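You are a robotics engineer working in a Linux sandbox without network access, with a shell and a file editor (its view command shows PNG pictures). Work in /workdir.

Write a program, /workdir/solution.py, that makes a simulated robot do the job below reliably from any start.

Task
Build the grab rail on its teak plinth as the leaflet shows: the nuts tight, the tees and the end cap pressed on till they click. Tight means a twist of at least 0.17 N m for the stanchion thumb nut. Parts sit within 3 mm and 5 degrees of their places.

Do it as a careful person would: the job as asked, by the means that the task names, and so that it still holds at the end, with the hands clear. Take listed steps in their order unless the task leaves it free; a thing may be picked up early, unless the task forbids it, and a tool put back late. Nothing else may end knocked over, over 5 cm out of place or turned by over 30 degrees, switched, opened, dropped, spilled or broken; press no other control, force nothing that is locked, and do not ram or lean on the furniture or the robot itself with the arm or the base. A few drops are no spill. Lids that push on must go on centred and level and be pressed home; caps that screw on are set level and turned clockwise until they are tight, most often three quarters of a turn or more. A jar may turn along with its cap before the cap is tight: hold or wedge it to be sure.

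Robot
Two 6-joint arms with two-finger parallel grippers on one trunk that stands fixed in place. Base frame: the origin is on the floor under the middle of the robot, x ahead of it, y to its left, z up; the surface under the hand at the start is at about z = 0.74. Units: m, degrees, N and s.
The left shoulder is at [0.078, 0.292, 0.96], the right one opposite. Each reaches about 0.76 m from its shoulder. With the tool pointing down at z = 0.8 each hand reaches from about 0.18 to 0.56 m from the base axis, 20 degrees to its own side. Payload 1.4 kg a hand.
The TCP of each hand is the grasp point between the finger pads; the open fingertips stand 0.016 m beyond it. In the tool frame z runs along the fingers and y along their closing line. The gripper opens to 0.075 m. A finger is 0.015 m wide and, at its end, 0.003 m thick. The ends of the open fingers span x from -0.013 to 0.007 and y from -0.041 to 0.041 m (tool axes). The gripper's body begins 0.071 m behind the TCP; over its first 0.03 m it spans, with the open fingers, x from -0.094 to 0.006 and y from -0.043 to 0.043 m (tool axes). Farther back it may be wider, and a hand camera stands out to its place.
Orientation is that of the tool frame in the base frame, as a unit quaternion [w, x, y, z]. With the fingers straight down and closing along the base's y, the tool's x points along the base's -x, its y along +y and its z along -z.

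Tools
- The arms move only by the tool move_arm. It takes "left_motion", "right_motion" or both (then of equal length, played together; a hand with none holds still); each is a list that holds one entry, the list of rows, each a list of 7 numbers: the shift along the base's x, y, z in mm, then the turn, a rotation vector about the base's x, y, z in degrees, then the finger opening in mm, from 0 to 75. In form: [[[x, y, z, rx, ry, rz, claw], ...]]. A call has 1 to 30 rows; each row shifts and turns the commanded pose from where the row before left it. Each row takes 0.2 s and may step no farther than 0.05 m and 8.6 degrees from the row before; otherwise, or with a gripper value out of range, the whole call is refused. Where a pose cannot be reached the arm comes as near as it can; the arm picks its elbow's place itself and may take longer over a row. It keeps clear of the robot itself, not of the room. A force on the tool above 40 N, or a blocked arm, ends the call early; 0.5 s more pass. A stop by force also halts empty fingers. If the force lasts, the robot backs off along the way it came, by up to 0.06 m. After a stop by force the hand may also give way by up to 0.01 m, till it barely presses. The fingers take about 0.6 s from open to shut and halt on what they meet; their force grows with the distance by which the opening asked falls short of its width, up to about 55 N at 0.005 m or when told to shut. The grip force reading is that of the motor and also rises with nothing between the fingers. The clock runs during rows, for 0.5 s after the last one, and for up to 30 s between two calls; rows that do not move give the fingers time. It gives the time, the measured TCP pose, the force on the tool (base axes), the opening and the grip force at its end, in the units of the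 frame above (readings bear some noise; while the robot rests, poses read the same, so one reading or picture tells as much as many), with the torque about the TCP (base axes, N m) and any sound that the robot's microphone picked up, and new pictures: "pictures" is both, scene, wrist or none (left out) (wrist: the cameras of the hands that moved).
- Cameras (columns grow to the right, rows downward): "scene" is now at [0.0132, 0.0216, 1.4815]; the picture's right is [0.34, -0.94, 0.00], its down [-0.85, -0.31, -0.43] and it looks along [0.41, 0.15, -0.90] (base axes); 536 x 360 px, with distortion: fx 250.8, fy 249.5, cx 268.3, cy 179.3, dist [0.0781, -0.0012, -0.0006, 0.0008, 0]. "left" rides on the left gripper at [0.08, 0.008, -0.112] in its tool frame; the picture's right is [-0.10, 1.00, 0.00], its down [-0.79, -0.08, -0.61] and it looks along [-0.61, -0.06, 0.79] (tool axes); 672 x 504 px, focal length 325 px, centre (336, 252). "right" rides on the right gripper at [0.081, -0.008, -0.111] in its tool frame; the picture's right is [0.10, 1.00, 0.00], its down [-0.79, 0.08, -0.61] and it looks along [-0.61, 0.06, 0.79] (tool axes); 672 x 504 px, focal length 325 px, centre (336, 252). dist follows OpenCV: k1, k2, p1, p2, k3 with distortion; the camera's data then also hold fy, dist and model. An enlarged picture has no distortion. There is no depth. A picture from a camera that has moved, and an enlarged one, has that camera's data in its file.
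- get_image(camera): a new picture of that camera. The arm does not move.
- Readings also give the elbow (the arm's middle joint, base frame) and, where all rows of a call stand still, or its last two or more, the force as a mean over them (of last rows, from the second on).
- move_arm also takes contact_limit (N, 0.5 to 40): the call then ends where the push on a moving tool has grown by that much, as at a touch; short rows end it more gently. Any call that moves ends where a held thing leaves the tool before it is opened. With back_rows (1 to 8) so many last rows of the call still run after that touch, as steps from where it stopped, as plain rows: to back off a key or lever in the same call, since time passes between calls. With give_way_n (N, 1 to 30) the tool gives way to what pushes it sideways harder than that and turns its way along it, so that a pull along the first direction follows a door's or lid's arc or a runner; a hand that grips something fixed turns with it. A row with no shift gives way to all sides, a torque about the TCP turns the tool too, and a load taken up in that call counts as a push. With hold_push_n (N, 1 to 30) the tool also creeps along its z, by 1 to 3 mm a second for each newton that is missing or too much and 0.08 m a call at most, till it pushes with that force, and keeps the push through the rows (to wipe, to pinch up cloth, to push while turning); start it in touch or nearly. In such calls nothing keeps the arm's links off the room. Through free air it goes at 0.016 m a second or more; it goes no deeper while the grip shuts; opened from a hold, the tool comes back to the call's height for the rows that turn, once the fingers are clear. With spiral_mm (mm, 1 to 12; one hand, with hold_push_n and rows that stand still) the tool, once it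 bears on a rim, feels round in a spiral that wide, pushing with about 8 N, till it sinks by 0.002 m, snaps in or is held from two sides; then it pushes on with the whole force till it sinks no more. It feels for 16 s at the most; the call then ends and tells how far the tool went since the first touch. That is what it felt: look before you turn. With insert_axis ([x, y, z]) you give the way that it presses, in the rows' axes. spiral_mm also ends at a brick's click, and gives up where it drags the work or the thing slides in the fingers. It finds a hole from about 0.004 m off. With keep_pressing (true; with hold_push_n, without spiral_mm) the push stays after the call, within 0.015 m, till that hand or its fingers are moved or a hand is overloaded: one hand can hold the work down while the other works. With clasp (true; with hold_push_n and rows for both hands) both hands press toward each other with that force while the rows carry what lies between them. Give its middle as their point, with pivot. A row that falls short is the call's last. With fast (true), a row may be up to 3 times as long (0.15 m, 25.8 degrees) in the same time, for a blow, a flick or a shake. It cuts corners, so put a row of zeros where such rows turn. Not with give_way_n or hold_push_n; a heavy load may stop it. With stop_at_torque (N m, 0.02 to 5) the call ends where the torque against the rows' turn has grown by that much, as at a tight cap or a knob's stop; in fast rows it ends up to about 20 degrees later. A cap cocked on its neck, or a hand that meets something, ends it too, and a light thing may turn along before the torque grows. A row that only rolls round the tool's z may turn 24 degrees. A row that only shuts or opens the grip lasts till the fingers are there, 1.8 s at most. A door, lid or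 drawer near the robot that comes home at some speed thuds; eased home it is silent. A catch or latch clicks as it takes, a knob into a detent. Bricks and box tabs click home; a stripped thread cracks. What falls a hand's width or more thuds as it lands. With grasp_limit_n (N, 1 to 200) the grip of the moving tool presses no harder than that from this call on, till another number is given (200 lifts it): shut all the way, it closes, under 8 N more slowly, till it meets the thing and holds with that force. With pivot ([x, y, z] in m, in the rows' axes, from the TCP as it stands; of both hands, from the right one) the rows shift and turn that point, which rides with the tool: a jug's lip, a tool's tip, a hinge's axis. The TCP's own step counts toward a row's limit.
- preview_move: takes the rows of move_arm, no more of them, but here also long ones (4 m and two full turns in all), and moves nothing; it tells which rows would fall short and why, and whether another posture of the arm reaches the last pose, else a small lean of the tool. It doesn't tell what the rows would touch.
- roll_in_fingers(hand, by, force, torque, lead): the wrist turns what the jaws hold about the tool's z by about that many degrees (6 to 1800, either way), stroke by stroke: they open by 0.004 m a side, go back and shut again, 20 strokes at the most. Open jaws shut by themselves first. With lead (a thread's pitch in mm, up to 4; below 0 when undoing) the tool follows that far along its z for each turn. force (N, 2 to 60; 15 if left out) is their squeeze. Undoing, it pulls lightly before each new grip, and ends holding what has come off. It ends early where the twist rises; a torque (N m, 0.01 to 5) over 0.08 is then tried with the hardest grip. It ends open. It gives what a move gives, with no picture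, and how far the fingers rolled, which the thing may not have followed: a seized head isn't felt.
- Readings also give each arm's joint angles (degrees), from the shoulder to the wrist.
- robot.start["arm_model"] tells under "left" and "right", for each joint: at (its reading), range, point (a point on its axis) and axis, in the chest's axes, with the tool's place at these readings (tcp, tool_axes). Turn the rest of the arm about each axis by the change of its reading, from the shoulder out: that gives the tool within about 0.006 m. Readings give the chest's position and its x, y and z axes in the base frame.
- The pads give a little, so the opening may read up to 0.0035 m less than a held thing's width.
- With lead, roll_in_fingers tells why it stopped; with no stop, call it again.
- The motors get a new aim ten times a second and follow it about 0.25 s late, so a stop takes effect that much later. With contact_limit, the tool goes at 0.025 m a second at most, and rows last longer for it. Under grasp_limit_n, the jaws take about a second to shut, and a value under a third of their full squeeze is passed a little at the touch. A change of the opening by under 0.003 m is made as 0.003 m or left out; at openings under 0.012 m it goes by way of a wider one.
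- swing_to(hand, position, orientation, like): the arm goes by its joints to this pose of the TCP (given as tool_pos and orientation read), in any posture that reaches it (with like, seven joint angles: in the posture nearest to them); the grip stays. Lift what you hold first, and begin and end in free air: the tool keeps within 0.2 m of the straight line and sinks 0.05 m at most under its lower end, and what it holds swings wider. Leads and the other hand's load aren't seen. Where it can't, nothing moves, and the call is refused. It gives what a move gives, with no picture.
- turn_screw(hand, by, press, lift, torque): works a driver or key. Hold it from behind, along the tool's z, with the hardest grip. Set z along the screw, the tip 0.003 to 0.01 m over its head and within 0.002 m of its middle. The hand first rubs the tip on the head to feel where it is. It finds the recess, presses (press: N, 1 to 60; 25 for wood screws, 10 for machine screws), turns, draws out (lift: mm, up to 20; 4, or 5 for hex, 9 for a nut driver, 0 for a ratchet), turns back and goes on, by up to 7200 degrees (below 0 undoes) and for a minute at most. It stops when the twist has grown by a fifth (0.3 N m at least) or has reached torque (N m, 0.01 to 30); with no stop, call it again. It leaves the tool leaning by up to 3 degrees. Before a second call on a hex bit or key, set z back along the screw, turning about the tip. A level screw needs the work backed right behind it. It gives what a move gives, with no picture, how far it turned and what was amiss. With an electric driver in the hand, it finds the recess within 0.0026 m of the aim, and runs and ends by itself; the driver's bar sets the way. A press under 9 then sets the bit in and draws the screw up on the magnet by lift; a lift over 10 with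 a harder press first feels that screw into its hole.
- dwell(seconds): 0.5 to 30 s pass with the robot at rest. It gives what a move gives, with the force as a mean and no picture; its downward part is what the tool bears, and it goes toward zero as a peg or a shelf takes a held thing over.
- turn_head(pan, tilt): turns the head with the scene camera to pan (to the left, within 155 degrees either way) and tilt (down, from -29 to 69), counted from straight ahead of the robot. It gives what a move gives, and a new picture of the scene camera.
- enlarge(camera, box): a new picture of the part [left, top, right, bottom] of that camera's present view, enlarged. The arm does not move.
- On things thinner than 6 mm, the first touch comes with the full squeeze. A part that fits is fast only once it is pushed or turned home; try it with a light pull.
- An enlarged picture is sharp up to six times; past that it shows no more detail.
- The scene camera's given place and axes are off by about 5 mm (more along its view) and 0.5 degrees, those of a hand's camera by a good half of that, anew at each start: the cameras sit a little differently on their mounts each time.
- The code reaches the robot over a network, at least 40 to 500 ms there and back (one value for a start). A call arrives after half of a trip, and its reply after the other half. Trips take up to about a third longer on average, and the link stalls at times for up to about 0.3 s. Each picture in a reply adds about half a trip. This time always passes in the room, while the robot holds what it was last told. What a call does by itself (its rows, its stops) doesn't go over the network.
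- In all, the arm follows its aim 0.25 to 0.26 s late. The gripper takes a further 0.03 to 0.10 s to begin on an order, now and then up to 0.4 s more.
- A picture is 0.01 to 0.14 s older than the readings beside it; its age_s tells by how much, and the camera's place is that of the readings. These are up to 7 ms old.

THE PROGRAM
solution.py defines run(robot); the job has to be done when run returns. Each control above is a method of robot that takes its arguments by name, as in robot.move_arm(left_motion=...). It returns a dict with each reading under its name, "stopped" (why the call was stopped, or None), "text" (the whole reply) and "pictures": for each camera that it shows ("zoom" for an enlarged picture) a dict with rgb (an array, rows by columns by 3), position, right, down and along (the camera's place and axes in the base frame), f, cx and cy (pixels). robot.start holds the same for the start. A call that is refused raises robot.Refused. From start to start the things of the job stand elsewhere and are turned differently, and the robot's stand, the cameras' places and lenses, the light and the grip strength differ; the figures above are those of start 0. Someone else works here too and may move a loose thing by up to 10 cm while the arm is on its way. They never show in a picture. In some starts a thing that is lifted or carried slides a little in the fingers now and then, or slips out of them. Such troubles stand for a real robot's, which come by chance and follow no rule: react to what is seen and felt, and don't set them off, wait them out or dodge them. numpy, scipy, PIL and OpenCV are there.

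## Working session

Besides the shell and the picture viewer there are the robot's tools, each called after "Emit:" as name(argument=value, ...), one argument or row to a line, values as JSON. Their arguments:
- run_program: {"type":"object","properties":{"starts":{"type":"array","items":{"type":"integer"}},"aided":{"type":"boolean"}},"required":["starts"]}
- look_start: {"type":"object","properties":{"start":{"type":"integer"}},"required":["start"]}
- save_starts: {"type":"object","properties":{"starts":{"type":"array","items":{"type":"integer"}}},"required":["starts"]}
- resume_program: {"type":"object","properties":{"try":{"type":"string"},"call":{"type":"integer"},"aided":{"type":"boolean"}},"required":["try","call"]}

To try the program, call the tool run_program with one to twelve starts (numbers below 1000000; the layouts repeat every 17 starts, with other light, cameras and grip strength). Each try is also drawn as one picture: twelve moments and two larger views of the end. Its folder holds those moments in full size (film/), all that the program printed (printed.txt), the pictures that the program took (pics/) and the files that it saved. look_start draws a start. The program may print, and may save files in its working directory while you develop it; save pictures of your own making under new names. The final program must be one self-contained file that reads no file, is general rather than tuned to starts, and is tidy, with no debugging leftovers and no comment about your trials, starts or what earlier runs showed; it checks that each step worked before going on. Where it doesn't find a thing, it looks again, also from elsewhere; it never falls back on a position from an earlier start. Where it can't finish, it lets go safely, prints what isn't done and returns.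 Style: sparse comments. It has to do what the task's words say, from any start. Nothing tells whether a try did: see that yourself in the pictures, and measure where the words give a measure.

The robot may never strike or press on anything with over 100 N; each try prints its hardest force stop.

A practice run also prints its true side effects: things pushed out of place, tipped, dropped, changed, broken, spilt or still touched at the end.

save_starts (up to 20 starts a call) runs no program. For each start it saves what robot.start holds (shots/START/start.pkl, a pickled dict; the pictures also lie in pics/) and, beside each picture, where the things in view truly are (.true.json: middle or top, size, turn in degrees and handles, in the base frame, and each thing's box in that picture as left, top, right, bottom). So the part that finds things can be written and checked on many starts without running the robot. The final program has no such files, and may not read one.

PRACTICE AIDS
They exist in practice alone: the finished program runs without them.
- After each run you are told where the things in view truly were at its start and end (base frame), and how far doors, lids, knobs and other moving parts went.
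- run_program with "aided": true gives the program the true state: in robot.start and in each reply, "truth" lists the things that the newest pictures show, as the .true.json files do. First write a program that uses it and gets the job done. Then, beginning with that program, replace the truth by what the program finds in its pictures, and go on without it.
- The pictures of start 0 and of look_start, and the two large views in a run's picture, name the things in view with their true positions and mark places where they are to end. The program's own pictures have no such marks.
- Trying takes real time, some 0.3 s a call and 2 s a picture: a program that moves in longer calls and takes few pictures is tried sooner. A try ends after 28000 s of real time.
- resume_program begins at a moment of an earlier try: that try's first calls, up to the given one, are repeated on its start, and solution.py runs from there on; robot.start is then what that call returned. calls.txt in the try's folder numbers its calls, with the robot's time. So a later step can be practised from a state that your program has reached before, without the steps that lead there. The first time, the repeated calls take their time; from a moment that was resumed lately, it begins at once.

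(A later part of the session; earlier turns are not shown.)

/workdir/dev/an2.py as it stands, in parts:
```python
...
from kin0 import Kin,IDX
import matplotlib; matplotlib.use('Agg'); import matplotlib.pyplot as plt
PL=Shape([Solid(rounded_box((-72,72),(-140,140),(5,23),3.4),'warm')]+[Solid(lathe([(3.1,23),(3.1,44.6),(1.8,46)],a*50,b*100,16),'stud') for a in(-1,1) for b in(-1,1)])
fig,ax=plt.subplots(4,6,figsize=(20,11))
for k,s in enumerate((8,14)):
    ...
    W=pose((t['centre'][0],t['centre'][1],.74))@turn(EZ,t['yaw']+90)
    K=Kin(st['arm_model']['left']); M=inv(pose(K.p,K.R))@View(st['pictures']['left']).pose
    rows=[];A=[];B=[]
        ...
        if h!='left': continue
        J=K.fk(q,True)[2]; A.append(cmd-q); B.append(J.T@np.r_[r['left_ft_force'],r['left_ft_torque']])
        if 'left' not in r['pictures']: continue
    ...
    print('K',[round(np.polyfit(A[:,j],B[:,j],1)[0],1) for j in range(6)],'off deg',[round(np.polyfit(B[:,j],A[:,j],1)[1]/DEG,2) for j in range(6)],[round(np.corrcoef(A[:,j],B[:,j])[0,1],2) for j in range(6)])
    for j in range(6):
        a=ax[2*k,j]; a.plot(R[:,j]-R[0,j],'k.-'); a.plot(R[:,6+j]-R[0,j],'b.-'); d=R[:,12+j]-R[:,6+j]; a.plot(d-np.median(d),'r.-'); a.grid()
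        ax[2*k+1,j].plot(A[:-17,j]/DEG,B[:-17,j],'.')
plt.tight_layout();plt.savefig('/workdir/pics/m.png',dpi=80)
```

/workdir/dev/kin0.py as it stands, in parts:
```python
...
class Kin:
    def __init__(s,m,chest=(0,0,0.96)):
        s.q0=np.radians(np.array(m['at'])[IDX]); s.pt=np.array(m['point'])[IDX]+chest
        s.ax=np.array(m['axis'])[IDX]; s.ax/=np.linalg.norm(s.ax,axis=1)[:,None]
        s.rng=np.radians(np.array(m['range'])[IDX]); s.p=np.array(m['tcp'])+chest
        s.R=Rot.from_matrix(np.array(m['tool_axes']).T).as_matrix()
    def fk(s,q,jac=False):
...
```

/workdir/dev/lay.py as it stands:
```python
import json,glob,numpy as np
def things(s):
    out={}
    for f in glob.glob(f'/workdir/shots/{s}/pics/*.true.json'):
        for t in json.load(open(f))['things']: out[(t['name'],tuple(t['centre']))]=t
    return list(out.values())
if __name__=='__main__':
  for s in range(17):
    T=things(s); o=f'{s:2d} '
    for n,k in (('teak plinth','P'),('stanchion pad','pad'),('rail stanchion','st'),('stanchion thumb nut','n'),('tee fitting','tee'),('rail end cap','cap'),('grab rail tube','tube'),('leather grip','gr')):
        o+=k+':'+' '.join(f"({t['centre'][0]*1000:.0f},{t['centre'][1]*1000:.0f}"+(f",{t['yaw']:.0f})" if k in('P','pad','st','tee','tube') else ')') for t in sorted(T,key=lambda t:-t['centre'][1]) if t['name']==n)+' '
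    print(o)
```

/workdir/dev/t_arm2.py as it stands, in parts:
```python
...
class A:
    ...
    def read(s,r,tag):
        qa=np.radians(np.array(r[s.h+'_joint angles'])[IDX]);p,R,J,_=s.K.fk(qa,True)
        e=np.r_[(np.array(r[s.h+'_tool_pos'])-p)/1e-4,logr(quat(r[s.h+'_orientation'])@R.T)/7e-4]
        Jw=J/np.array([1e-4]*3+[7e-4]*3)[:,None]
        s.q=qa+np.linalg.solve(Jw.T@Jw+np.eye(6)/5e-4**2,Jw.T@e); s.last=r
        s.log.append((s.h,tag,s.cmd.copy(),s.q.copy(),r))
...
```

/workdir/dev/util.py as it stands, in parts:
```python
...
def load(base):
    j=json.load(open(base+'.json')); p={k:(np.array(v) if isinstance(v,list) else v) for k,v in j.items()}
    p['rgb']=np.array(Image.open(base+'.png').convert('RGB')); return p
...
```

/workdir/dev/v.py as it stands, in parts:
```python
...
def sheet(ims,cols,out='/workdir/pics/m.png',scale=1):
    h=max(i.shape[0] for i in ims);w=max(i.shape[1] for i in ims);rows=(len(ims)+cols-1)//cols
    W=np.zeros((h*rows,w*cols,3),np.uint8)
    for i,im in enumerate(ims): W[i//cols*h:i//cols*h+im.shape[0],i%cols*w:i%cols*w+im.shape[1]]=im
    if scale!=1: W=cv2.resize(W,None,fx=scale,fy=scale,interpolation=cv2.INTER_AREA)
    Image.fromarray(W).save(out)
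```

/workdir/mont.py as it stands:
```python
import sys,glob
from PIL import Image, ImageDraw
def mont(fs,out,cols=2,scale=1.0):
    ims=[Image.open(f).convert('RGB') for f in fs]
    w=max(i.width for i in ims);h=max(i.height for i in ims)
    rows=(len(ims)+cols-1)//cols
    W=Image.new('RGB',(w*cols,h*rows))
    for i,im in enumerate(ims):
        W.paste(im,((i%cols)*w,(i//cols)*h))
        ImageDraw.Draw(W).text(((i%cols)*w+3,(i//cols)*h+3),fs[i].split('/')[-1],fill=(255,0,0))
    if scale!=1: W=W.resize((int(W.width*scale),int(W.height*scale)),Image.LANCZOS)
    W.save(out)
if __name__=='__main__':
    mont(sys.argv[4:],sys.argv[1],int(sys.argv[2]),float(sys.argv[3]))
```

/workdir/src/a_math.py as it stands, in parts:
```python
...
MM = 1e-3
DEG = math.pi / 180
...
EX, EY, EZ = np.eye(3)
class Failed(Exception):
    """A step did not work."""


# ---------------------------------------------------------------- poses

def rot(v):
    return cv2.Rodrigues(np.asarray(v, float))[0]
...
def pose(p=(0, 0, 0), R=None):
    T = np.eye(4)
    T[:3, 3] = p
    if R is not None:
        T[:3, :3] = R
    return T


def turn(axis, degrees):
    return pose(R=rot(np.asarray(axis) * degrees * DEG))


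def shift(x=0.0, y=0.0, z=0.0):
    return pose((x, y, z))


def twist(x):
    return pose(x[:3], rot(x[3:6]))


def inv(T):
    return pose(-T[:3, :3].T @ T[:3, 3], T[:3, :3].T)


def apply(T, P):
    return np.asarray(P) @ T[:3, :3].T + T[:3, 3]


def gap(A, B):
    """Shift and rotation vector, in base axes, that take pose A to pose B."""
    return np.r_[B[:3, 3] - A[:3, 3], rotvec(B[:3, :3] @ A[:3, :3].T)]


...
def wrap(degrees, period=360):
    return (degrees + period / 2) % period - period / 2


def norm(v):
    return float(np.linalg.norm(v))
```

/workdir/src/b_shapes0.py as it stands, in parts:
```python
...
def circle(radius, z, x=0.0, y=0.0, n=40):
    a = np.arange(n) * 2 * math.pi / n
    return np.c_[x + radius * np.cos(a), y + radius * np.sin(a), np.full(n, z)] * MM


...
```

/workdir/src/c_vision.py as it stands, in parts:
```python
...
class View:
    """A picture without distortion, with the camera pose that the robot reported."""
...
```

View /workdir/pics/m.png

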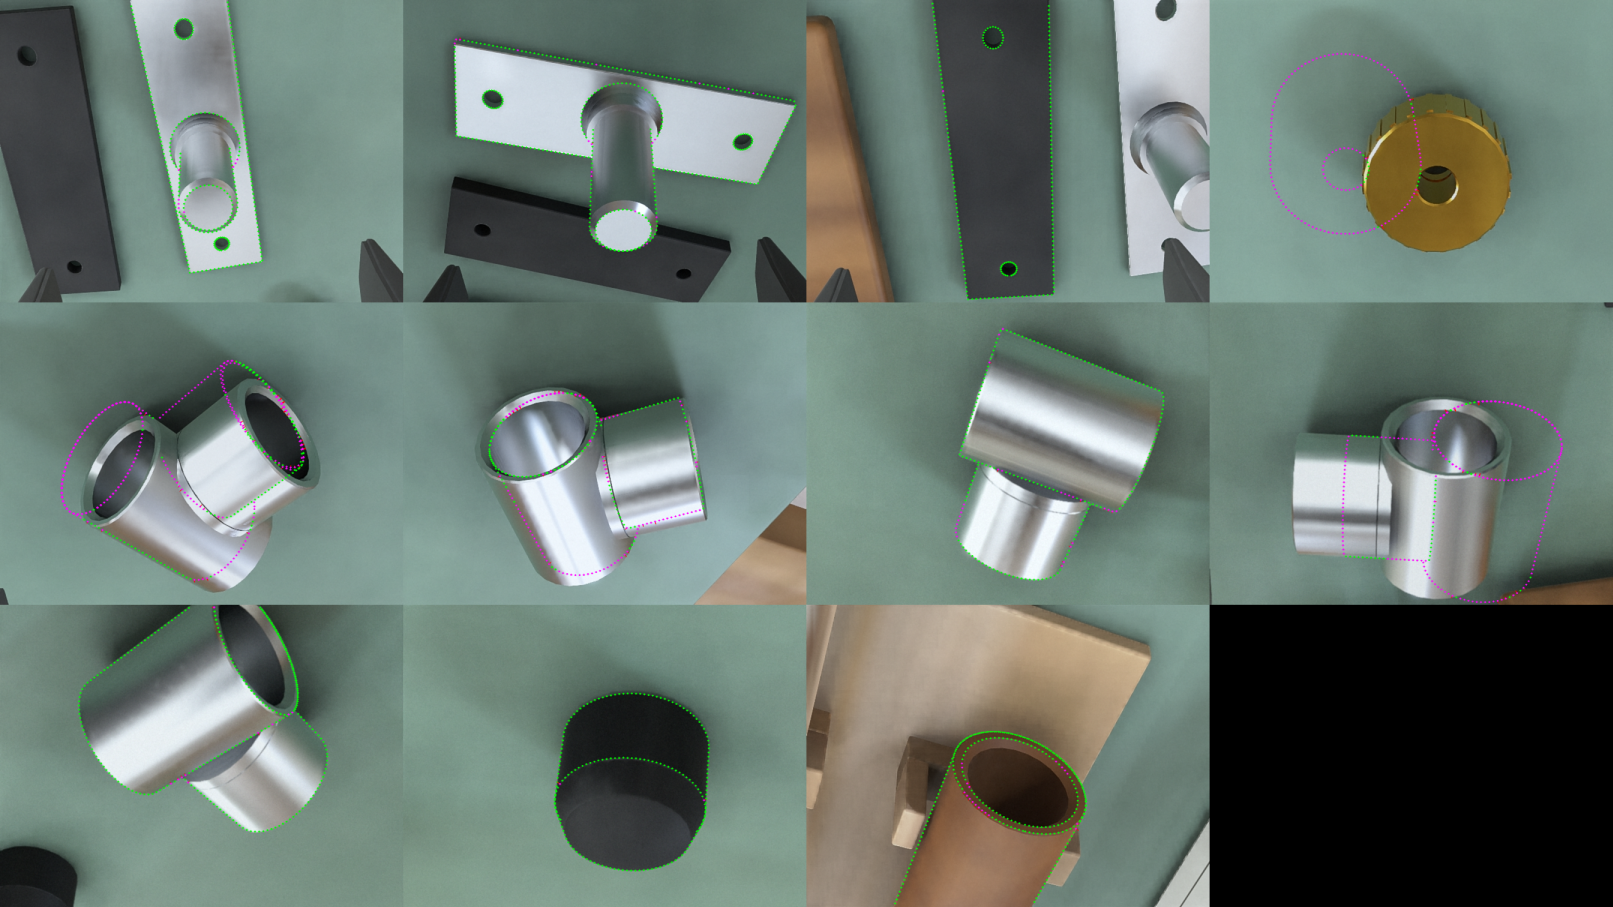

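```bash
cd /workdir && cat >> dev/v.py <<'E'
def plot(series,w=300,h=220,lines=True,title=''):
    im=np.full((h,w,3),255,np.uint8); S=[(np.arange(len(s)),np.asarray(s)) if not isinstance(s,tuple) else s for s in series]
    X=np.concatenate([s[0] for s in S]);Y=np.concatenate([s[1] for s in S]);x0,x1,y0,y1=X.min(),X.max()+1e-9,Y.min(),Y.max()+1e-9
    f=lambda x,y:(int(35+(x-x0)/(x1-x0)*(w-42)),int(h-15-(y-y0)/(y1-y0)*(h-25)))
    for y in np.linspace(y0,y1,5): cv2.line(im,f(x0,y),f(x1,y),(225,)*3);cv2.putText(im,'%.2f'%y,(0,f(x0,y)[1]+3),0,.33,(0,0,0))
    for x in np.linspace(x0,x1,4): cv2.putText(im,'%.2f'%x,(min(f(x,y0)[0]-10,w-32),h-3),0,.33,(0,0,0))
    for (xs,ys),c in zip(S,[(0,0,0),(0,0,255),(255,0,0),(0,160,0),(200,0,200),(200,140,0)]):
        P=[f(x,y) for x,y in zip(xs,ys)]
        for p in P: cv2.circle(im,p,2,c,-1)
        if lines: cv2.polylines(im,[np.array(P)],False,c)
    cv2.putText(im,title,(40,12),0,.4,(0,0,0)); return im
E
python3 - <<'E'
s=open('/workdir/dev/an2.py').read()
s=s.replace("import matplotlib; matplotlib.use('Agg'); import matplotlib.pyplot as plt\n","").replace("fig,ax=plt.subplots(4,6,figsize=(20,11))","ims=[]")
s=s[:s.index("    for j in range(6):\n        a=ax")]+'''    for j in range(6):
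        d=R[:,12+j]-R[:,6+j]; ims.append(plot([R[:,j]-R[0,j],R[:,6+j]-R[0,j],(d-np.median(d))*3]))
    for j in range(6): ims.append(plot([(A[:-17,j]/DEG,B[:-17,j])],lines=False))
sheet(ims,6)
'''
open('/workdir/dev/an2.py','w').write(s)
E
python3 dev/an2.py
```

```text
K [np.float64(-15.0), np.float64(-57.4), np.float64(-88.8), np.float64(-17.2), np.float64(1.2), np.float64(-14.4)] off deg [np.float64(0.05), np.float64(0.26), np.float64(-0.16), np.float64(-0.23), np.float64(0.14), np.float64(0.05)] [np.float64(-0.24), np.float64(-0.86), np.float64(-0.77), np.float64(-0.57), np.float64(0.05), np.float64(-0.61)]
K [np.float64(-12.3), np.float64(-56.4), np.float64(-80.9), np.float64(-14.9), np.float64(2.0), np.float64(-13.3)] off deg [np.float64(0.06), np.float64(0.18), np.float64(0.3), np.float64(-0.31), np.float64(0.16), np.float64(-0.03)] [np.float64(-0.22), np.float64(-0.83), np.float64(-0.79), np.float64(-0.49), np.float64(0.12), np.float64(-0.77)]
```

View /workdir/pics/m.png

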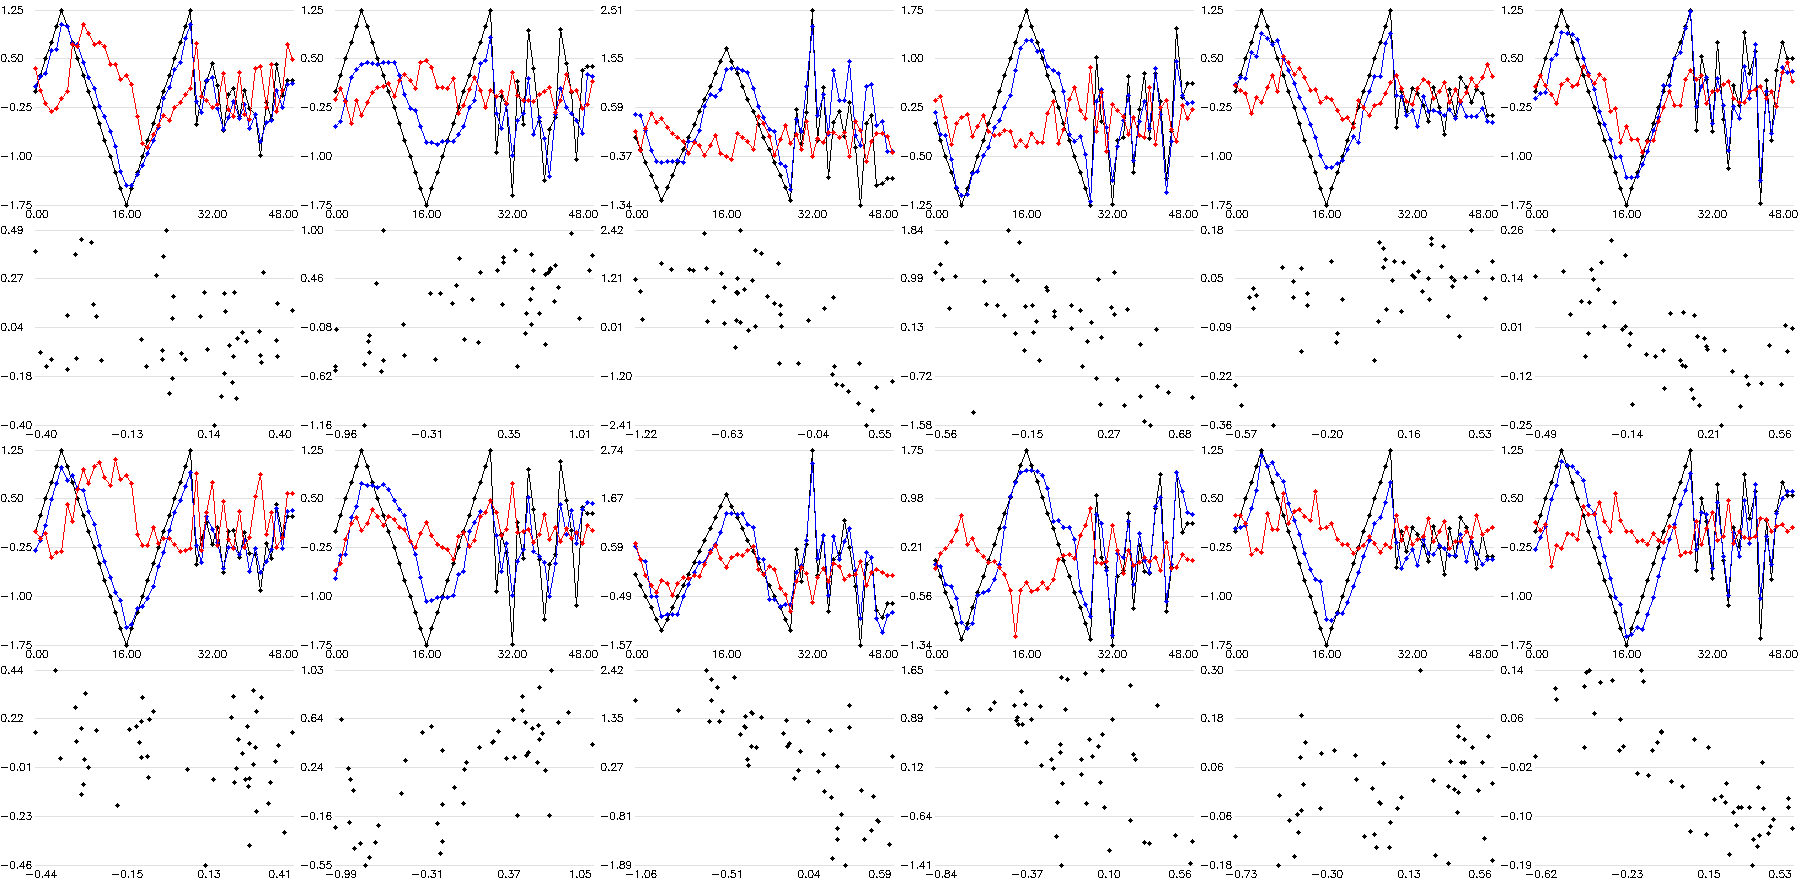

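```bash
cd /workdir
cat > src/d_arm.py <<'E'


# ---------------------------------------------------------------- arms

JOINTS = [0, 1, 3, 4, 5, 6]
UPRIGHT = np.array([0, 0, 90, 90, 90, 0]) * DEG
STIFFNESS = np.array([80, 80, 80, 20, 15, 15])
DEAD_BAND = np.array([0.27, 0.68, 0.55, 0.42, 0.3, 0.36]) * DEG
# Calibration of an arm: joint offsets, joint play, sag under load, camera mount, arm base.
CALIBRATION = np.r_[[0] * 6, np.array([0.2, 0.1, 0.1, 0.1, 0.12, 0.14]) * DEG, np.array([0.03, 0.03, 0.4]) * DEG, [0] * 12]
CALIBRATION_SPREAD = np.r_[[2 * DEG] * 6, [0.08 * DEG] * 6, np.array([0.06, 0.06, 0.3]) * DEG,
                           [2.5 * MM] * 3, [0.3 * DEG] * 3, [1.5 * MM] * 3, [0.2 * DEG] * 3]


def from_quaternion(w, x, y, z):
    return Rotation.from_quat([x, y, z, w]).as_matrix()


class Arm:
    """Kinematics of one arm. Joint angles are those that the motors read; poses are true ones."""

    def __init__(self, name, start):
        model, chest = start['arm_model'][name], np.array(start['chest position'])
        self.name = name
        self.limits = np.radians(model['range'])[JOINTS].T
        self.set_zero(np.radians(model['at'])[JOINTS], np.array(model['axis'])[JOINTS], np.array(model['point'])[JOINTS] + chest,
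                      pose(model['tcp'] + chest, Rotation.from_matrix(np.array(model['tool_axes']).T).as_matrix()))
        self.mount = inv(self.home) @ View(start['pictures'][name]).pose
        self.q = self.zero
        home, axes, points = self.chain(UPRIGHT)
        self.set_zero(UPRIGHT, axes, points, home)
        self.calibration = CALIBRATION.copy()
        self.aim, self.in_step = self.q.copy(), False
        self.motion = np.zeros(6)
        self.claw = self.width = start[name + '_width'] / MM
        self.force, self.torque = np.zeros(3), np.zeros(3)
        self.load = None

    def set_zero(self, zero, axes, points, home):
        self.zero, self.axes, self.points, self.home = zero, axes / np.linalg.norm(axes, axis=1)[:, None], points, home
        self.screws = np.zeros((6, 4, 4))
        for screw, axis, point in zip(self.screws, self.axes, points):
            screw[:3, :3], screw[:3, 3] = np.cross(np.eye(3), axis), np.cross(point, axis)
        self.wrist = np.r_[points[5, :2], points[4, 2]]

    def chain(self, q):
        """Tool pose, joint axes and joint points of an ideal arm."""
        angle = (q - self.zero)[..., None, None]
        steps = np.eye(4) + np.sin(angle) * self.screws + (1 - np.cos(angle)) * (self.screws @ self.screws)
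        for i in range(1, 6):
            steps[..., i, :, :] = steps[..., i - 1, :, :] @ steps[..., i, :, :]
        axes = (steps[..., :3, :3] @ self.axes[..., None])[..., 0]
        points = (steps[..., :3, :3] @ self.points[..., None])[..., 0] + steps[..., :3, 3]
        return steps[..., 5, :, :] @ self.home, axes, points

    def jacobian(self, q, point):
        _, axes, points = self.chain(q)
        return np.vstack([np.cross(axes, point - points).T, axes.T])

    def bend(self, q, motion, calibration):
        """True minus read joint angles."""
        T, axes, points = self.chain(q + calibration[:6])
        masses = [(1.3, (points[..., 1, :] + points[..., 2, :]) / 2), (1.0, (points[..., 2, :] + points[..., 3, :]) / 2),
                  (0.45, points[..., 4, :]), (0.4, points[..., 5, :]), (0.6, points[..., 5, :] + 0.04 * T[..., :3, 2])]
        torque = np.zeros(q.shape)
        for last, (mass, centre) in enumerate(masses, 2):
            arm = centre[..., None, :] - points
            torque[..., :last] += 9.8 * mass * (axes[..., 1] * arm[..., 0] - axes[..., 0] * arm[..., 1])[..., :last]
        sag = np.r_[0, calibration[12:15], calibration[14], 0]
        return calibration[:6] + calibration[6:12] * np.clip(torque / 0.12 - motion, -1, 1) + sag * torque

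    def true_chain(self, q, motion=0.0, calibration=None):
        calibration = self.calibration if calibration is None else calibration
        T, _, points = self.chain(q + self.bend(q, motion, calibration))
        base = shift(*self.points[0]) @ twist(calibration[21:]) @ shift(*-self.points[0])
        return base @ T, apply(base, points)

    def tool(self):
        return self.true_chain(self.q, self.motion)[0]

    def camera_mount(self, calibration=None):
        return self.mount @ twist((self.calibration if calibration is None else calibration)[15:21])

    def camera(self, calibration=None):
        return self.true_chain(self.q, self.motion, calibration)[0] @ self.camera_mount(calibration)

    def solve(self, T, motion=0.0):
        """Joint angles for tool poses; NaN where the arm is too short."""
        T = shift(*self.points[0]) @ inv(twist(self.calibration[21:])) @ shift(*-self.points[0]) @ T @ inv(self.home)
        wrist = T[..., :3, :3] @ self.wrist + T[..., :3, 3] - self.points[0]
        azimuth = np.arctan2(wrist[..., 1], wrist[..., 0])
        R = Rotation.from_euler('z', -azimuth).as_matrix() @ T[..., :3, :3]
        pitch, lean = np.arctan2(R[..., 0, 2], R[..., 2, 2]), -np.arcsin(np.clip(R[..., 1, 2], -1, 1))
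        roll = np.arctan2(R[..., 1, 0], R[..., 1, 1])
        # In the arm's plane, points are complex numbers: height + i * reach.
        shoulder, elbow, knuckle, end = ((p - self.points[0]) @ (1j, 0, 1) for p in (*self.points[1:4], self.wrist))
        span = wrist[..., 2] + 1j * np.hypot(wrist[..., 0], wrist[..., 1]) - (end - knuckle) * np.exp(1j * pitch) - shoulder
        upper, fore = elbow - shoulder, knuckle - elbow
        cosine = (abs(span) ** 2 - abs(upper) ** 2 - abs(fore) ** 2) / (2 * abs(upper) * abs(fore))
        fold = np.arccos(np.where(abs(cosine) < 1, cosine, np.nan)) - np.angle(fore / upper)
        lift = np.angle(span * np.conj(upper + fore * np.exp(1j * fold)))
        q = UPRIGHT + np.stack([azimuth * self.axes[0, 2], lift, fold, pitch - lift - fold,
                                lean * self.axes[4, 0], roll * self.axes[5, 2]], -1)
        return q - self.bend(q - self.calibration[:6], motion, self.calibration)

    def room(self, q):
        """Degrees left to the nearest joint limit or to a stretched elbow."""
        low = np.r_[self.limits[0, :2], 17 * DEG, self.limits[0, 3:]]
        return np.nan_to_num(np.minimum(q - low, self.limits[1] - q).min(-1) / DEG, nan=-99)

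    def read(self, reply):
        q = np.radians(reply[self.name + '_joint angles'])[JOINTS]
        T = self.chain(q)[0]
        weight = np.repeat([1 / (0.1 * MM), 1 / (0.04 * DEG)], 3)
        J = self.jacobian(q, T[:3, 3]) * weight[:, None]
        error = gap(T, pose(reply[self.name + '_tool_pos'], from_quaternion(*reply[self.name + '_orientation']))) * weight
        self.follow(q + np.linalg.solve(J.T @ J + np.eye(6) / (0.03 * DEG) ** 2, J.T @ error))
        self.width = reply[self.name + '_width'] / MM
        self.force, self.torque = np.array(reply[self.name + '_ft_force']), np.array(reply[self.name + '_ft_torque'])

    def follow(self, q):
        """Keeps track of the side of its play on which each joint lies."""
        self.motion = np.clip(self.motion + (q - self.q) / np.maximum(self.calibration[6:12], 0.05 * DEG), -1, 1)
        self.q = q
E
cat > dev/t_ik.py <<'E'
exec(open('/workdir/dev/v.py').read()); exec(open('/workdir/src/d_arm.py').read())
import time
st=pickle.load(open('/workdir/shots/3/start.pkl','rb'))
rng=np.random.default_rng(0)
for h in('left','right'):
    a=Arm(h,st); a.read(st); print(a.points,a.axes,a.home,a.mount[:3,3]*1e3,sep='\n')
    a.calibration=a.calibration+rng.normal(size=27)*CALIBRATION_SPREAD
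    q=rng.uniform([-60,-20,25,-80,10,-110],[60,80,150,80,170,110],(2000,6))*DEG
    t=time.time();T,_=a.true_chain(q);t1=time.time();q2=a.solve(T);t2=time.time()
    T2,_=a.true_chain(q2); e=np.linalg.norm(T2[:,:3,3]-T[:,:3,3],axis=1)*1e3
    print(np.nanpercentile(e,[50,90,99]),np.nanpercentile(np.abs(q2-q).max(1)/DEG,[50,90,99]),np.isnan(e).sum(),t1-t,t2-t1)
    t=time.time();a.solve(T[0]);t1=time.time();a.tool();print(t1-t,time.time()-t1)
    a.calibration=CALIBRATION*0
    for p in ([0,-55,140,0,90,0],[0,-50,135,20,90,0],[0,-60,140,30,90,0],[0,-40,120,30,90,0]):
        T,P=a.true_chain(np.array(p)*DEG); print(p,T[:3,3],P[2],P[3])
E
python3 dev/t_ik.py
```

```text
[[0.06 0.3  0.92]
 [0.08 0.3  0.96]
 [0.08 0.3  1.22]
 [0.33 0.3  1.28]
 [0.36 0.3  1.21]
 [0.33 0.3  1.17]]
[[-0. -0. -1.]
 [ 0.  1. -0.]
 [ 0.  1. -0.]
 [ 0.  1. -0.]
 [ 1. -0. -0.]
 [ 0.  0.  1.]]
[[-1.    0.   -0.    0.28]
 [ 0.    1.   -0.    0.3 ]
 [ 0.   -0.   -1.    1.04]
 [ 0.    0.    0.    1.  ]]
[  80.51    7.72 -112.19]
[0.09 0.18 0.26] [  0.03   0.08 360.01] 0 0.0070438385009765625 0.004107952117919922
0.0003445148468017578 0.00014281272888183594
[0, -55, 140, 0, 90, 0] [0.35 0.3  1.17] [-0.14  0.3   1.11] [0.1  0.3  1.19]
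[0, -50, 135, 20, 90, 0] [0.34 0.3  1.11] [-0.12  0.3   1.13] [0.12 0.3  1.21]
[0, -60, 140, 30, 90, 0] [0.29 0.3  1.07] [-0.15  0.3   1.09] [0.08 0.3  1.19]
[0, -40, 120, 30, 90, 0] [0.35 0.3  1.14] [-0.09  0.3   1.16] [0.14 0.3  1.26]
[[ 0.06 -0.3   0.92]
 [ 0.08 -0.3   0.96]
 [ 0.08 -0.3   1.22]
 [ 0.33 -0.3   1.28]
 [ 0.36 -0.3   1.21]
 [ 0.33 -0.3   1.17]]
[[-0.  0.  1.]
 [ 0.  1. -0.]
 [ 0.  1. -0.]
 [ 0.  1. -0.]
 [-1.  0.  0.]
 [-0. -0. -1.]]
[[-1.   -0.   -0.    0.28]
 [-0.    1.   -0.   -0.3 ]
 [ 0.   -0.   -1.    1.04]
 [ 0.    0.    0.    1.  ]]
[  81.06   -8.57 -111.99]
[0.11 0.18 0.24] [  0.03   0.09 360.  ] 0 0.005766630172729492 0.0037207603454589844
0.0003216266632080078 0.0001246929168701172
[0, -55, 140, 0, 90, 0] [ 0.35 -0.3   1.17] [-0.14 -0.3   1.11] [ 0.1  -0.3   1.19]
[0, -50, 135, 20, 90, 0] [ 0.34 -0.3   1.11] [-0.12 -0.3   1.13] [ 0.12 -0.3   1.21]
[0, -60, 140, 30, 90, 0] [ 0.29 -0.3   1.07] [-0.15 -0.3   1.09] [ 0.08 -0.3   1.19]
[0, -40, 120, 30, 90, 0] [ 0.35 -0.3   1.14] [-0.09 -0.3   1.16] [ 0.14 -0.3   1.26]
```

```bash
cd /workdir && python3 - <<'E'
s=open('src/d_arm.py').read()
s=s.replace("pitch - lift - fold,\n","wrap(pitch - lift - fold, 2 * math.pi),\n")
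s+='''
    def middle(self):
        """The angles that give the present pose with each joint in the middle of its play."""
        return self.q + self.bend(self.q, self.motion, self.calibration) - self.bend(self.q, 0.0, self.calibration)

    def lead(self, path):
        """Aims that make the joints follow a path, in spite of friction and play."""
        start = self.middle()
        side, last, sides = np.zeros(6), start, []
        for q in path:
            side = np.where(np.abs(q - last) > 0.04 * DEG, np.sign(q - last), side)
            last = np.where(np.abs(q - last) > 0.04 * DEG, q, last)
            sides.append(side)
        sides = np.array(sides)
        if np.abs(path - start).max() > 1.5 * DEG:
            band = DEAD_BAND
        else:
            band = np.clip((self.aim - self.q) * sides, 0.8 * DEAD_BAND, 1.6 * DEAD_BAND)
        aims = path + self.bend(path, 0.0, self.calibration) - self.bend(path, sides, self.calibration) + sides * band
        return np.where(sides == 0, self.q + np.clip(self.aim - self.q, -DEAD_BAND, DEAD_BAND), aims)

    def steps(self, waypoints, length, angle):
        """Joint waypoints cut into steps of at most this many mm and degrees."""
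        path = []
        for a, b in zip(waypoints[:-1], waypoints[1:]):
            T = self.chain(np.linspace(a, b, 9))[0]
            moves = np.array([gap(A, B) for A, B in zip(T[:-1], T[1:])])
            count = max(8 * np.linalg.norm(moves[:, :3], axis=1).max() / (length * MM),
                        8 * np.linalg.norm(moves[:, 3:], axis=1).max() / (angle * DEG), np.abs(b - a).max() / (1.6 * angle * DEG))
            path += list(np.linspace(a, b, math.ceil(count + 1e-6) + 1)[1:])
        return np.array(path)


class Body:
    """The calls to the robot, with both arms' readings and commanded poses kept up to date."""

    def __init__(self, robot):
        self.robot = robot
        self.arms = self.left, self.right = Arm('left', robot.start), Arm('right', robot.start)
        self.heard = ''
        self.heed(robot.start)

    def heed(self, reply):
        for arm in self.arms:
            arm.read(reply)
        self.heard += ' '.join(line for line in reply['text'].splitlines() if line.startswith(('sound', 'heard')))
        return reply

    def rows(self, arm, aims, claws):
        T = arm.chain(np.vstack([arm.aim, aims]))[0]
        return [[*map(float, gap(A, B) / np.repeat([MM, DEG], 3)), float(claw)] for A, B, claw in zip(T[:-1], T[1:], claws)]

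    def play(self, aims, **options):
        """Sends each arm's rows of aims; raises Stopped if the robot ends the call early."""
        count = max(map(len, aims.values()))
        aims = {arm: np.vstack([rows] + [rows[-1]] * (count - len(rows))) for arm, rows in aims.items()}
        for first in range(0, count, 30):
            part = {arm: rows[first:first + 30] for arm, rows in aims.items()}
            motions = {arm.name + '_motion': [self.rows(arm, rows, [arm.claw] * len(rows))] for arm, rows in part.items()}
            reply = self.robot.move_arm(**motions, **options)
            for arm, rows in part.items():
                if not reply['stopped']:
                    for aim in rows[:-1] if np.abs(rows - arm.q).max() > 3 * DEG else []:
                        arm.follow(aim)
                    arm.aim = rows[-1]
            self.heed(reply)
            if reply['stopped']:
                for arm in part:
                    arm.aim, arm.in_step = arm.q.copy(), False
                raise Stopped(reply['stopped'])
        return reply

    def regain_step(self, arm):
        """Makes the commanded pose known again."""
        T = arm.chain(arm.q)[0]
        x, y, z, w = Rotation.from_matrix(T[:3, :3]).as_quat()
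        arm.aim = arm.q.copy()
        self.heed(self.robot.swing_to(hand=arm.name, position=T[:3, 3].tolist(), orientation=[w, x, y, z]))
        arm.in_step = True

    def follow(self, arm, waypoints, length=42, angle=7, rest=0):
        path = arm.steps([arm.middle(), *waypoints], length, angle)
        aims = arm.lead(path)
        return self.play({arm: np.vstack([aims] + [aims[-1]] * rest)})

    def look(self, arm):
        view = View(self.robot.get_image(camera=arm.name)['pictures'][arm.name])
        T = view.pose @ inv(arm.mount)
        now = arm.chain(arm.q)[0]
        J = arm.jacobian(arm.q, now[:3, 3])
        arm.follow(arm.q + np.linalg.solve(J.T @ J + 1e-4 * np.eye(6), J.T @ gap(now, T)))
        return view
'''
open('src/d_arm.py','w').write(s)
s=open('src/a_math.py').read()
s=s.replace('''    """A step did not work."""
''','''    """A step did not work."""


class Stopped(Failed):
    """The robot ended a move early."""
''')
open('src/a_math.py','w').write(s)
E
cat > dev/p_survey.py <<'E'
import pickle
for f in ('a_math','b_shapes0','c_vision','d_arm'): exec(open(f'/workdir/src/{f}.py').read())
np.set_printoptions(precision=2,suppress=True,linewidth=200)
PARK=np.array([3,-55,138,8,90,0])*DEG
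def ori(yaw=0,pitch=0,side=0): return turn(EZ,yaw)@turn(EX,side)@turn(EY,-pitch)@turn(EY,180)
def run(robot):
    b=Body(robot); log=[]
    for a in b.arms:
        b.regain_step(a); q=a.q.copy(); w=[]
        if a.name=='left' and q[0]<3*DEG: q[0]=3*DEG; w.append(q)
        b.follow(a,w+[PARK*(1 if a.name=='left' else [-1,1,1,1,1,1])])
    r=robot.turn_head(pan=8,tilt=60); log.append(('head',r))
    for box in BOXES: log.append(('tile',robot.enlarge(camera='scene',box=box)))
    r=robot.turn_head(pan=55,tilt=45); log.append(('stair',r))
    pickle.dump((robot.start,log),open('log.pkl','wb'))
BOXES=[]
E
cp dev/p_survey.py solution.py
```

```text
(no output)
```

Emit:
run_program(
  starts=[7,11,16,3],
  aided=true,
)

```text
start 7: the program crashed; ended at 1 s after 2 calls; force stops 0; side effects: none; picture: runs/012_start7/film.png
truly, at the start (base frame, m): teak plinth middle [0.429, 0.027, 0.763], turned -97.0 degrees; stanchion pad middle [0.453, 0.221, 0.744], turned -91.0 degrees; rail stanchion middle [0.41, 0.319, 0.773], turned 124.0 degrees; stanchion pad middle [0.528, -0.174, 0.744], turned -98.0 degrees; rail stanchion middle [0.438, -0.248, 0.773], turned -89.0 degrees; leather grip middle [0.622, 0.028, 0.769], turned 179.0 degrees; grab rail tube middle [0.564, 0.037, 0.764], turned 179.0 degrees; tee fitting middle [0.531, 0.332, 0.755], turned -27.0 degrees; tee fitting middle [0.584, -0.27, 0.755], turned -152.0 degrees; stanchion thumb nut middle [0.596, 0.245, 0.747], turned 30.0 degrees; stanchion thumb nut middle [0.646, 0.255, 0.747], turned 72.0 degrees; stanchion thumb nut middle [0.759, -0.186, 0.747], turned 155.0 degrees; stanchion thumb nut middle [0.458, -0.302, 0.747], turned 110.0 degrees; rail end cap middle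 [0.654, -0.191, 0.753], turned -56.0 degrees; teal vinyl pleat middle [0.39, -0.418, 0.756], turned 0.0 degrees; blue vinyl bolster middle [0.475, -0.418, 0.759], turned 0.0 degrees
truly, at the end (base frame, m): teak plinth middle [0.429, 0.027, 0.763], turned -97.0 degrees; stanchion pad middle [0.453, 0.221, 0.744], turned -91.0 degrees; rail stanchion middle [0.41, 0.319, 0.773], turned 124.0 degrees; stanchion pad middle [0.528, -0.174, 0.744], turned -98.0 degrees; rail stanchion middle [0.438, -0.248, 0.773], turned -89.0 degrees; leather grip middle [0.622, 0.028, 0.769], turned 179.0 degrees; grab rail tube middle [0.564, 0.037, 0.764], turned 179.0 degrees; tee fitting middle [0.531, 0.332, 0.755], turned -27.0 degrees; tee fitting middle [0.584, -0.27, 0.755], turned -152.0 degrees; stanchion thumb nut middle [0.596, 0.245, 0.747], turned 30.0 degrees; stanchion thumb nut middle [0.646, 0.255, 0.747], turned 72.0 degrees; stanchion thumb nut middle [0.759, -0.186, 0.747], turned 155.0 degrees; stanchion thumb nut middle [0.458, -0.302, 0.747], turned 110.0 degrees; rail end cap middle [0.654, -0.191, 0.753], turned -56.0 degrees; teal vinyl pleat middle [0.39, -0.418, 0.756], turned 0.0 degrees; blue vinyl bolster middle [0.475, -0.418, 0.759], turned 0.0 degrees
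Traceback (most recent call last):
  File "solution.py", line 11, in run
    b.follow(a,w+[PARK*(1 if a.name=='left' else [-1,1,1,1,1,1])])
    ~~~~~~~~^^^^^^^^^^^^^^^^^^^^^^^^^^^^^^^^^^^^^^^^^^^^^^^^^^^^^^
  File "<string>", line 208, in follow
  File "<string>", line 184, in play
Refused: 75.1 is not a number from 0 to 75

start 11: the program ran to its end; ended at 12 s after 6 calls; force stops 0; side effects: none; picture: runs/012_start11/film.png
truly, at the start (base frame, m): teak plinth middle [0.217, 0.118, 0.763], turned -87.0 degrees; stanchion pad middle [0.224, 0.321, 0.744], turned -95.0 degrees; rail stanchion middle [0.231, 0.411, 0.773], turned -93.0 degrees; stanchion pad middle [0.208, -0.088, 0.744], turned -91.0 degrees; rail stanchion middle [0.225, -0.175, 0.773], turned 71.0 degrees; leather grip middle [0.416, 0.163, 0.769], turned -172.0 degrees; grab rail tube middle [0.358, 0.163, 0.764], turned -172.0 degrees; tee fitting middle [0.41, 0.43, 0.755], turned 44.0 degrees; tee fitting middle [0.392, -0.048, 0.765], turned -93.0 degrees; stanchion thumb nut middle [0.482, 0.41, 0.747], turned -22.0 degrees; stanchion thumb nut middle [0.442, 0.314, 0.747], turned 79.0 degrees; stanchion thumb nut middle [0.443, -0.139, 0.747], turned -167.0 degrees; stanchion thumb nut middle [0.334, -0.142, 0.747], turned -82.0 degrees; rail end cap middle [0.447, -0.025, 0.753], turned 141.0 degrees; tube rest middle [0.388, 0.159, 0.755], turned -82.0 degrees; blue vinyl bolster middle [0.275, -0.318, 0.759], turned 0.0 degrees
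truly, at the end (base frame, m): teak plinth middle [0.217, 0.118, 0.763], turned -87.0 degrees; stanchion pad middle [0.224, 0.321, 0.744], turned -95.0 degrees; rail stanchion middle [0.231, 0.411, 0.773], turned -93.0 degrees; stanchion pad middle [0.208, -0.088, 0.744], turned -91.0 degrees; leather grip middle [0.416, 0.163, 0.769], turned -172.0 degrees; grab rail tube middle [0.358, 0.163, 0.764], turned -172.0 degrees; tee fitting middle [0.41, 0.43, 0.755], turned 44.0 degrees; tee fitting middle [0.392, -0.048, 0.765], turned -93.0 degrees; stanchion thumb nut middle [0.482, 0.41, 0.747], turned -22.0 degrees; stanchion thumb nut middle [0.442, 0.314, 0.747], turned 79.0 degrees; stanchion thumb nut middle [0.443, -0.139, 0.747], turned -167.0 degrees; stanchion thumb nut middle [0.334, -0.142, 0.747], turned -82.0 degrees; rail end cap middle [0.447, -0.025, 0.753], turned 141.0 degrees; tube rest middle [0.388, 0.159, 0.755], turned -82.0 degrees

start 16: the program ran to its end; ended at 11 s after 6 calls; force stops 0; side effects: none; picture: runs/012_start16/film.png
truly, at the start (base frame, m): teak plinth middle [0.323, -0.028, 0.763], turned -87.0 degrees; stanchion pad middle [0.371, 0.158, 0.744], turned -89.0 degrees; rail stanchion middle [0.335, 0.242, 0.773], turned 119.0 degrees; stanchion pad middle [0.32, -0.232, 0.744], turned -90.0 degrees; rail stanchion middle [0.31, -0.314, 0.773], turned -65.0 degrees; leather grip middle [0.518, -0.042, 0.769], turned 172.0 degrees; grab rail tube middle [0.462, -0.026, 0.764], turned 172.0 degrees; tee fitting middle [0.445, 0.294, 0.755], turned -80.0 degrees; tee fitting middle [0.443, -0.321, 0.755], turned -171.0 degrees; stanchion thumb nut middle [0.505, -0.209, 0.747], turned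 81.0 degrees; stanchion thumb nut middle [0.624, -0.325, 0.747], turned -62.0 degrees; rail end cap middle [0.42, -0.209, 0.753], turned 177.0 degrees; blue vinyl bolster middle [0.375, -0.468, 0.759], turned 0.0 degrees; teal vinyl pleat middle [0.29, -0.468, 0.756], turned 0.0 degrees; tube rest middle [0.489, -0.038, 0.755], turned -98.0 degrees; white vinyl pleat middle [0.46, -0.468, 0.756], turned 0.0 degrees
truly, at the end (base frame, m): teak plinth middle [0.323, -0.028, 0.763], turned -87.0 degrees; stanchion pad middle [0.371, 0.158, 0.744], turned -89.0 degrees; rail stanchion middle [0.335, 0.242, 0.773], turned 119.0 degrees; stanchion pad middle [0.32, -0.232, 0.744], turned -90.0 degrees; rail stanchion middle [0.31, -0.314, 0.773], turned -65.0 degrees; leather grip middle [0.518, -0.042, 0.769], turned 172.0 degrees; grab rail tube middle [0.462, -0.026, 0.764], turned 172.0 degrees; tee fitting middle [0.445, 0.294, 0.755], turned -80.0 degrees; tee fitting middle [0.443, -0.321, 0.755], turned -171.0 degrees; stanchion thumb nut middle [0.578, 0.273, 0.747], turned -146.0 degrees; stanchion thumb nut middle [0.524, 0.249, 0.747], turned 156.0 degrees; stanchion thumb nut middle [0.505, -0.209, 0.747], turned 81.0 degrees; stanchion thumb nut middle [0.624, -0.325, 0.747], turned -62.0 degrees; rail end cap middle [0.42, -0.209, 0.753], turned 177.0 degrees

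start 3: the program crashed; ended at 3 s after 2 calls; force stops 1, the hardest at 46 N; side effects: none; picture: runs/012_start3/film.png
truly, at the start (base frame, m): teak plinth middle [0.331, 0.089, 0.763], turned -96.0 degrees; stanchion pad middle [0.335, 0.288, 0.744], turned -86.0 degrees; rail stanchion middle [0.407, 0.361, 0.773], turned 83.0 degrees; stanchion pad middle [0.351, -0.129, 0.744], turned -90.0 degrees; rail stanchion middle [0.311, -0.215, 0.773], turned 86.0 degrees; leather grip middle [0.531, 0.062, 0.769], turned -179.0 degrees; grab rail tube middle [0.472, 0.07, 0.764], turned -179.0 degrees; tee fitting middle [0.551, 0.231, 0.755], turned -167.0 degrees; stanchion thumb nut middle [0.515, 0.288, 0.747], turned -90.0 degrees; stanchion thumb nut middle [0.454, 0.288, 0.747], turned -85.0 degrees; stanchion thumb nut middle [0.465, -0.162, 0.747], turned -97.0 degrees; stanchion thumb nut middle [0.488, -0.105, 0.747], turned 113.0 degrees; rail end cap middle [0.554, -0.075, 0.753], turned -6.0 degrees; teal vinyl pleat middle [0.29, -0.368, 0.756], turned 0.0 degrees; blue vinyl bolster middle [0.375, -0.368, 0.759], turned 0.0 degrees; tube rest middle [0.502, 0.062, 0.755], turned -89.0 degrees
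truly, at the end (base frame, m): teak plinth middle [0.331, 0.089, 0.763], turned -96.0 degrees; stanchion pad middle [0.335, 0.288, 0.744], turned -86.0 degrees; rail stanchion middle [0.407, 0.361, 0.773], turned 83.0 degrees; stanchion pad middle [0.351, -0.129, 0.744], turned -90.0 degrees; rail stanchion middle [0.311, -0.215, 0.773], turned 86.0 degrees; leather grip middle [0.531, 0.062, 0.769], turned -179.0 degrees; grab rail tube middle [0.472, 0.07, 0.764], turned -179.0 degrees; tee fitting middle [0.551, 0.231, 0.755], turned -167.0 degrees; stanchion thumb nut middle [0.515, 0.288, 0.747], turned -90.0 degrees; stanchion thumb nut middle [0.454, 0.288, 0.747], turned -85.0 degrees; stanchion thumb nut middle [0.465, -0.162, 0.747], turned -97.0 degrees; stanchion thumb nut middle [0.488, -0.105, 0.747], turned 113.0 degrees; rail end cap middle [0.554, -0.075, 0.753], turned -6.0 degrees; teal vinyl pleat middle [0.29, -0.368, 0.756], turned 0.0 degrees; blue vinyl bolster middle [0.375, -0.368, 0.759], turned 0.0 degrees; tube rest middle [0.502, 0.062, 0.755], turned -89.0 degrees
Traceback (most recent call last):
  File "solution.py", line 11, in run
    b.follow(a,w+[PARK*(1 if a.name=='left' else [-1,1,1,1,1,1])])
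    ~~~~~~~~^^^^^^^^^^^^^^^^^^^^^^^^^^^^^^^^^^^^^^^^^^^^^^^^^^^^^^
  File "<string>", line 208, in follow
  File "<string>", line 194, in play
<run_path>.Stopped: stopped in row 7 (left hand): the force on the tool passed its limit at 46 N (the readings are from after the stop); the commanded pose is now the measured one
```

```bash
cd /workdir && ls runs/012_start3/film runs/012_start11/pics && python3 mont.py pics/m.png 3 1 shots/3/pics/000_scene.png shots/3/pics/000_left.png runs/012_start3/film/$(ls runs/012_start3/film | tail -1) runs/012_start11/pics/*scene.png runs/012_start16/pics/*scene.png; cat runs/012_start3/calls.txt | cut -c1-300
```

```text
runs/012_start11/pics:
000_left.json
000_left.png
000_right.json
000_right.png
000_scene.json
000_scene.png
006_scene.json
006_scene.png
007_scene.json
007_scene.png

runs/012_start3/film:
00_0s.png
01_0s.png
02_0s.png
03_0s.png
04_0s.png
05_0s.png
06_3s.png
07_3s.png
08_3s.png
09_3s.png
10_3s.png
11_3s.png
1 0.9 s swing_to
2 3.0 s move_arm
```

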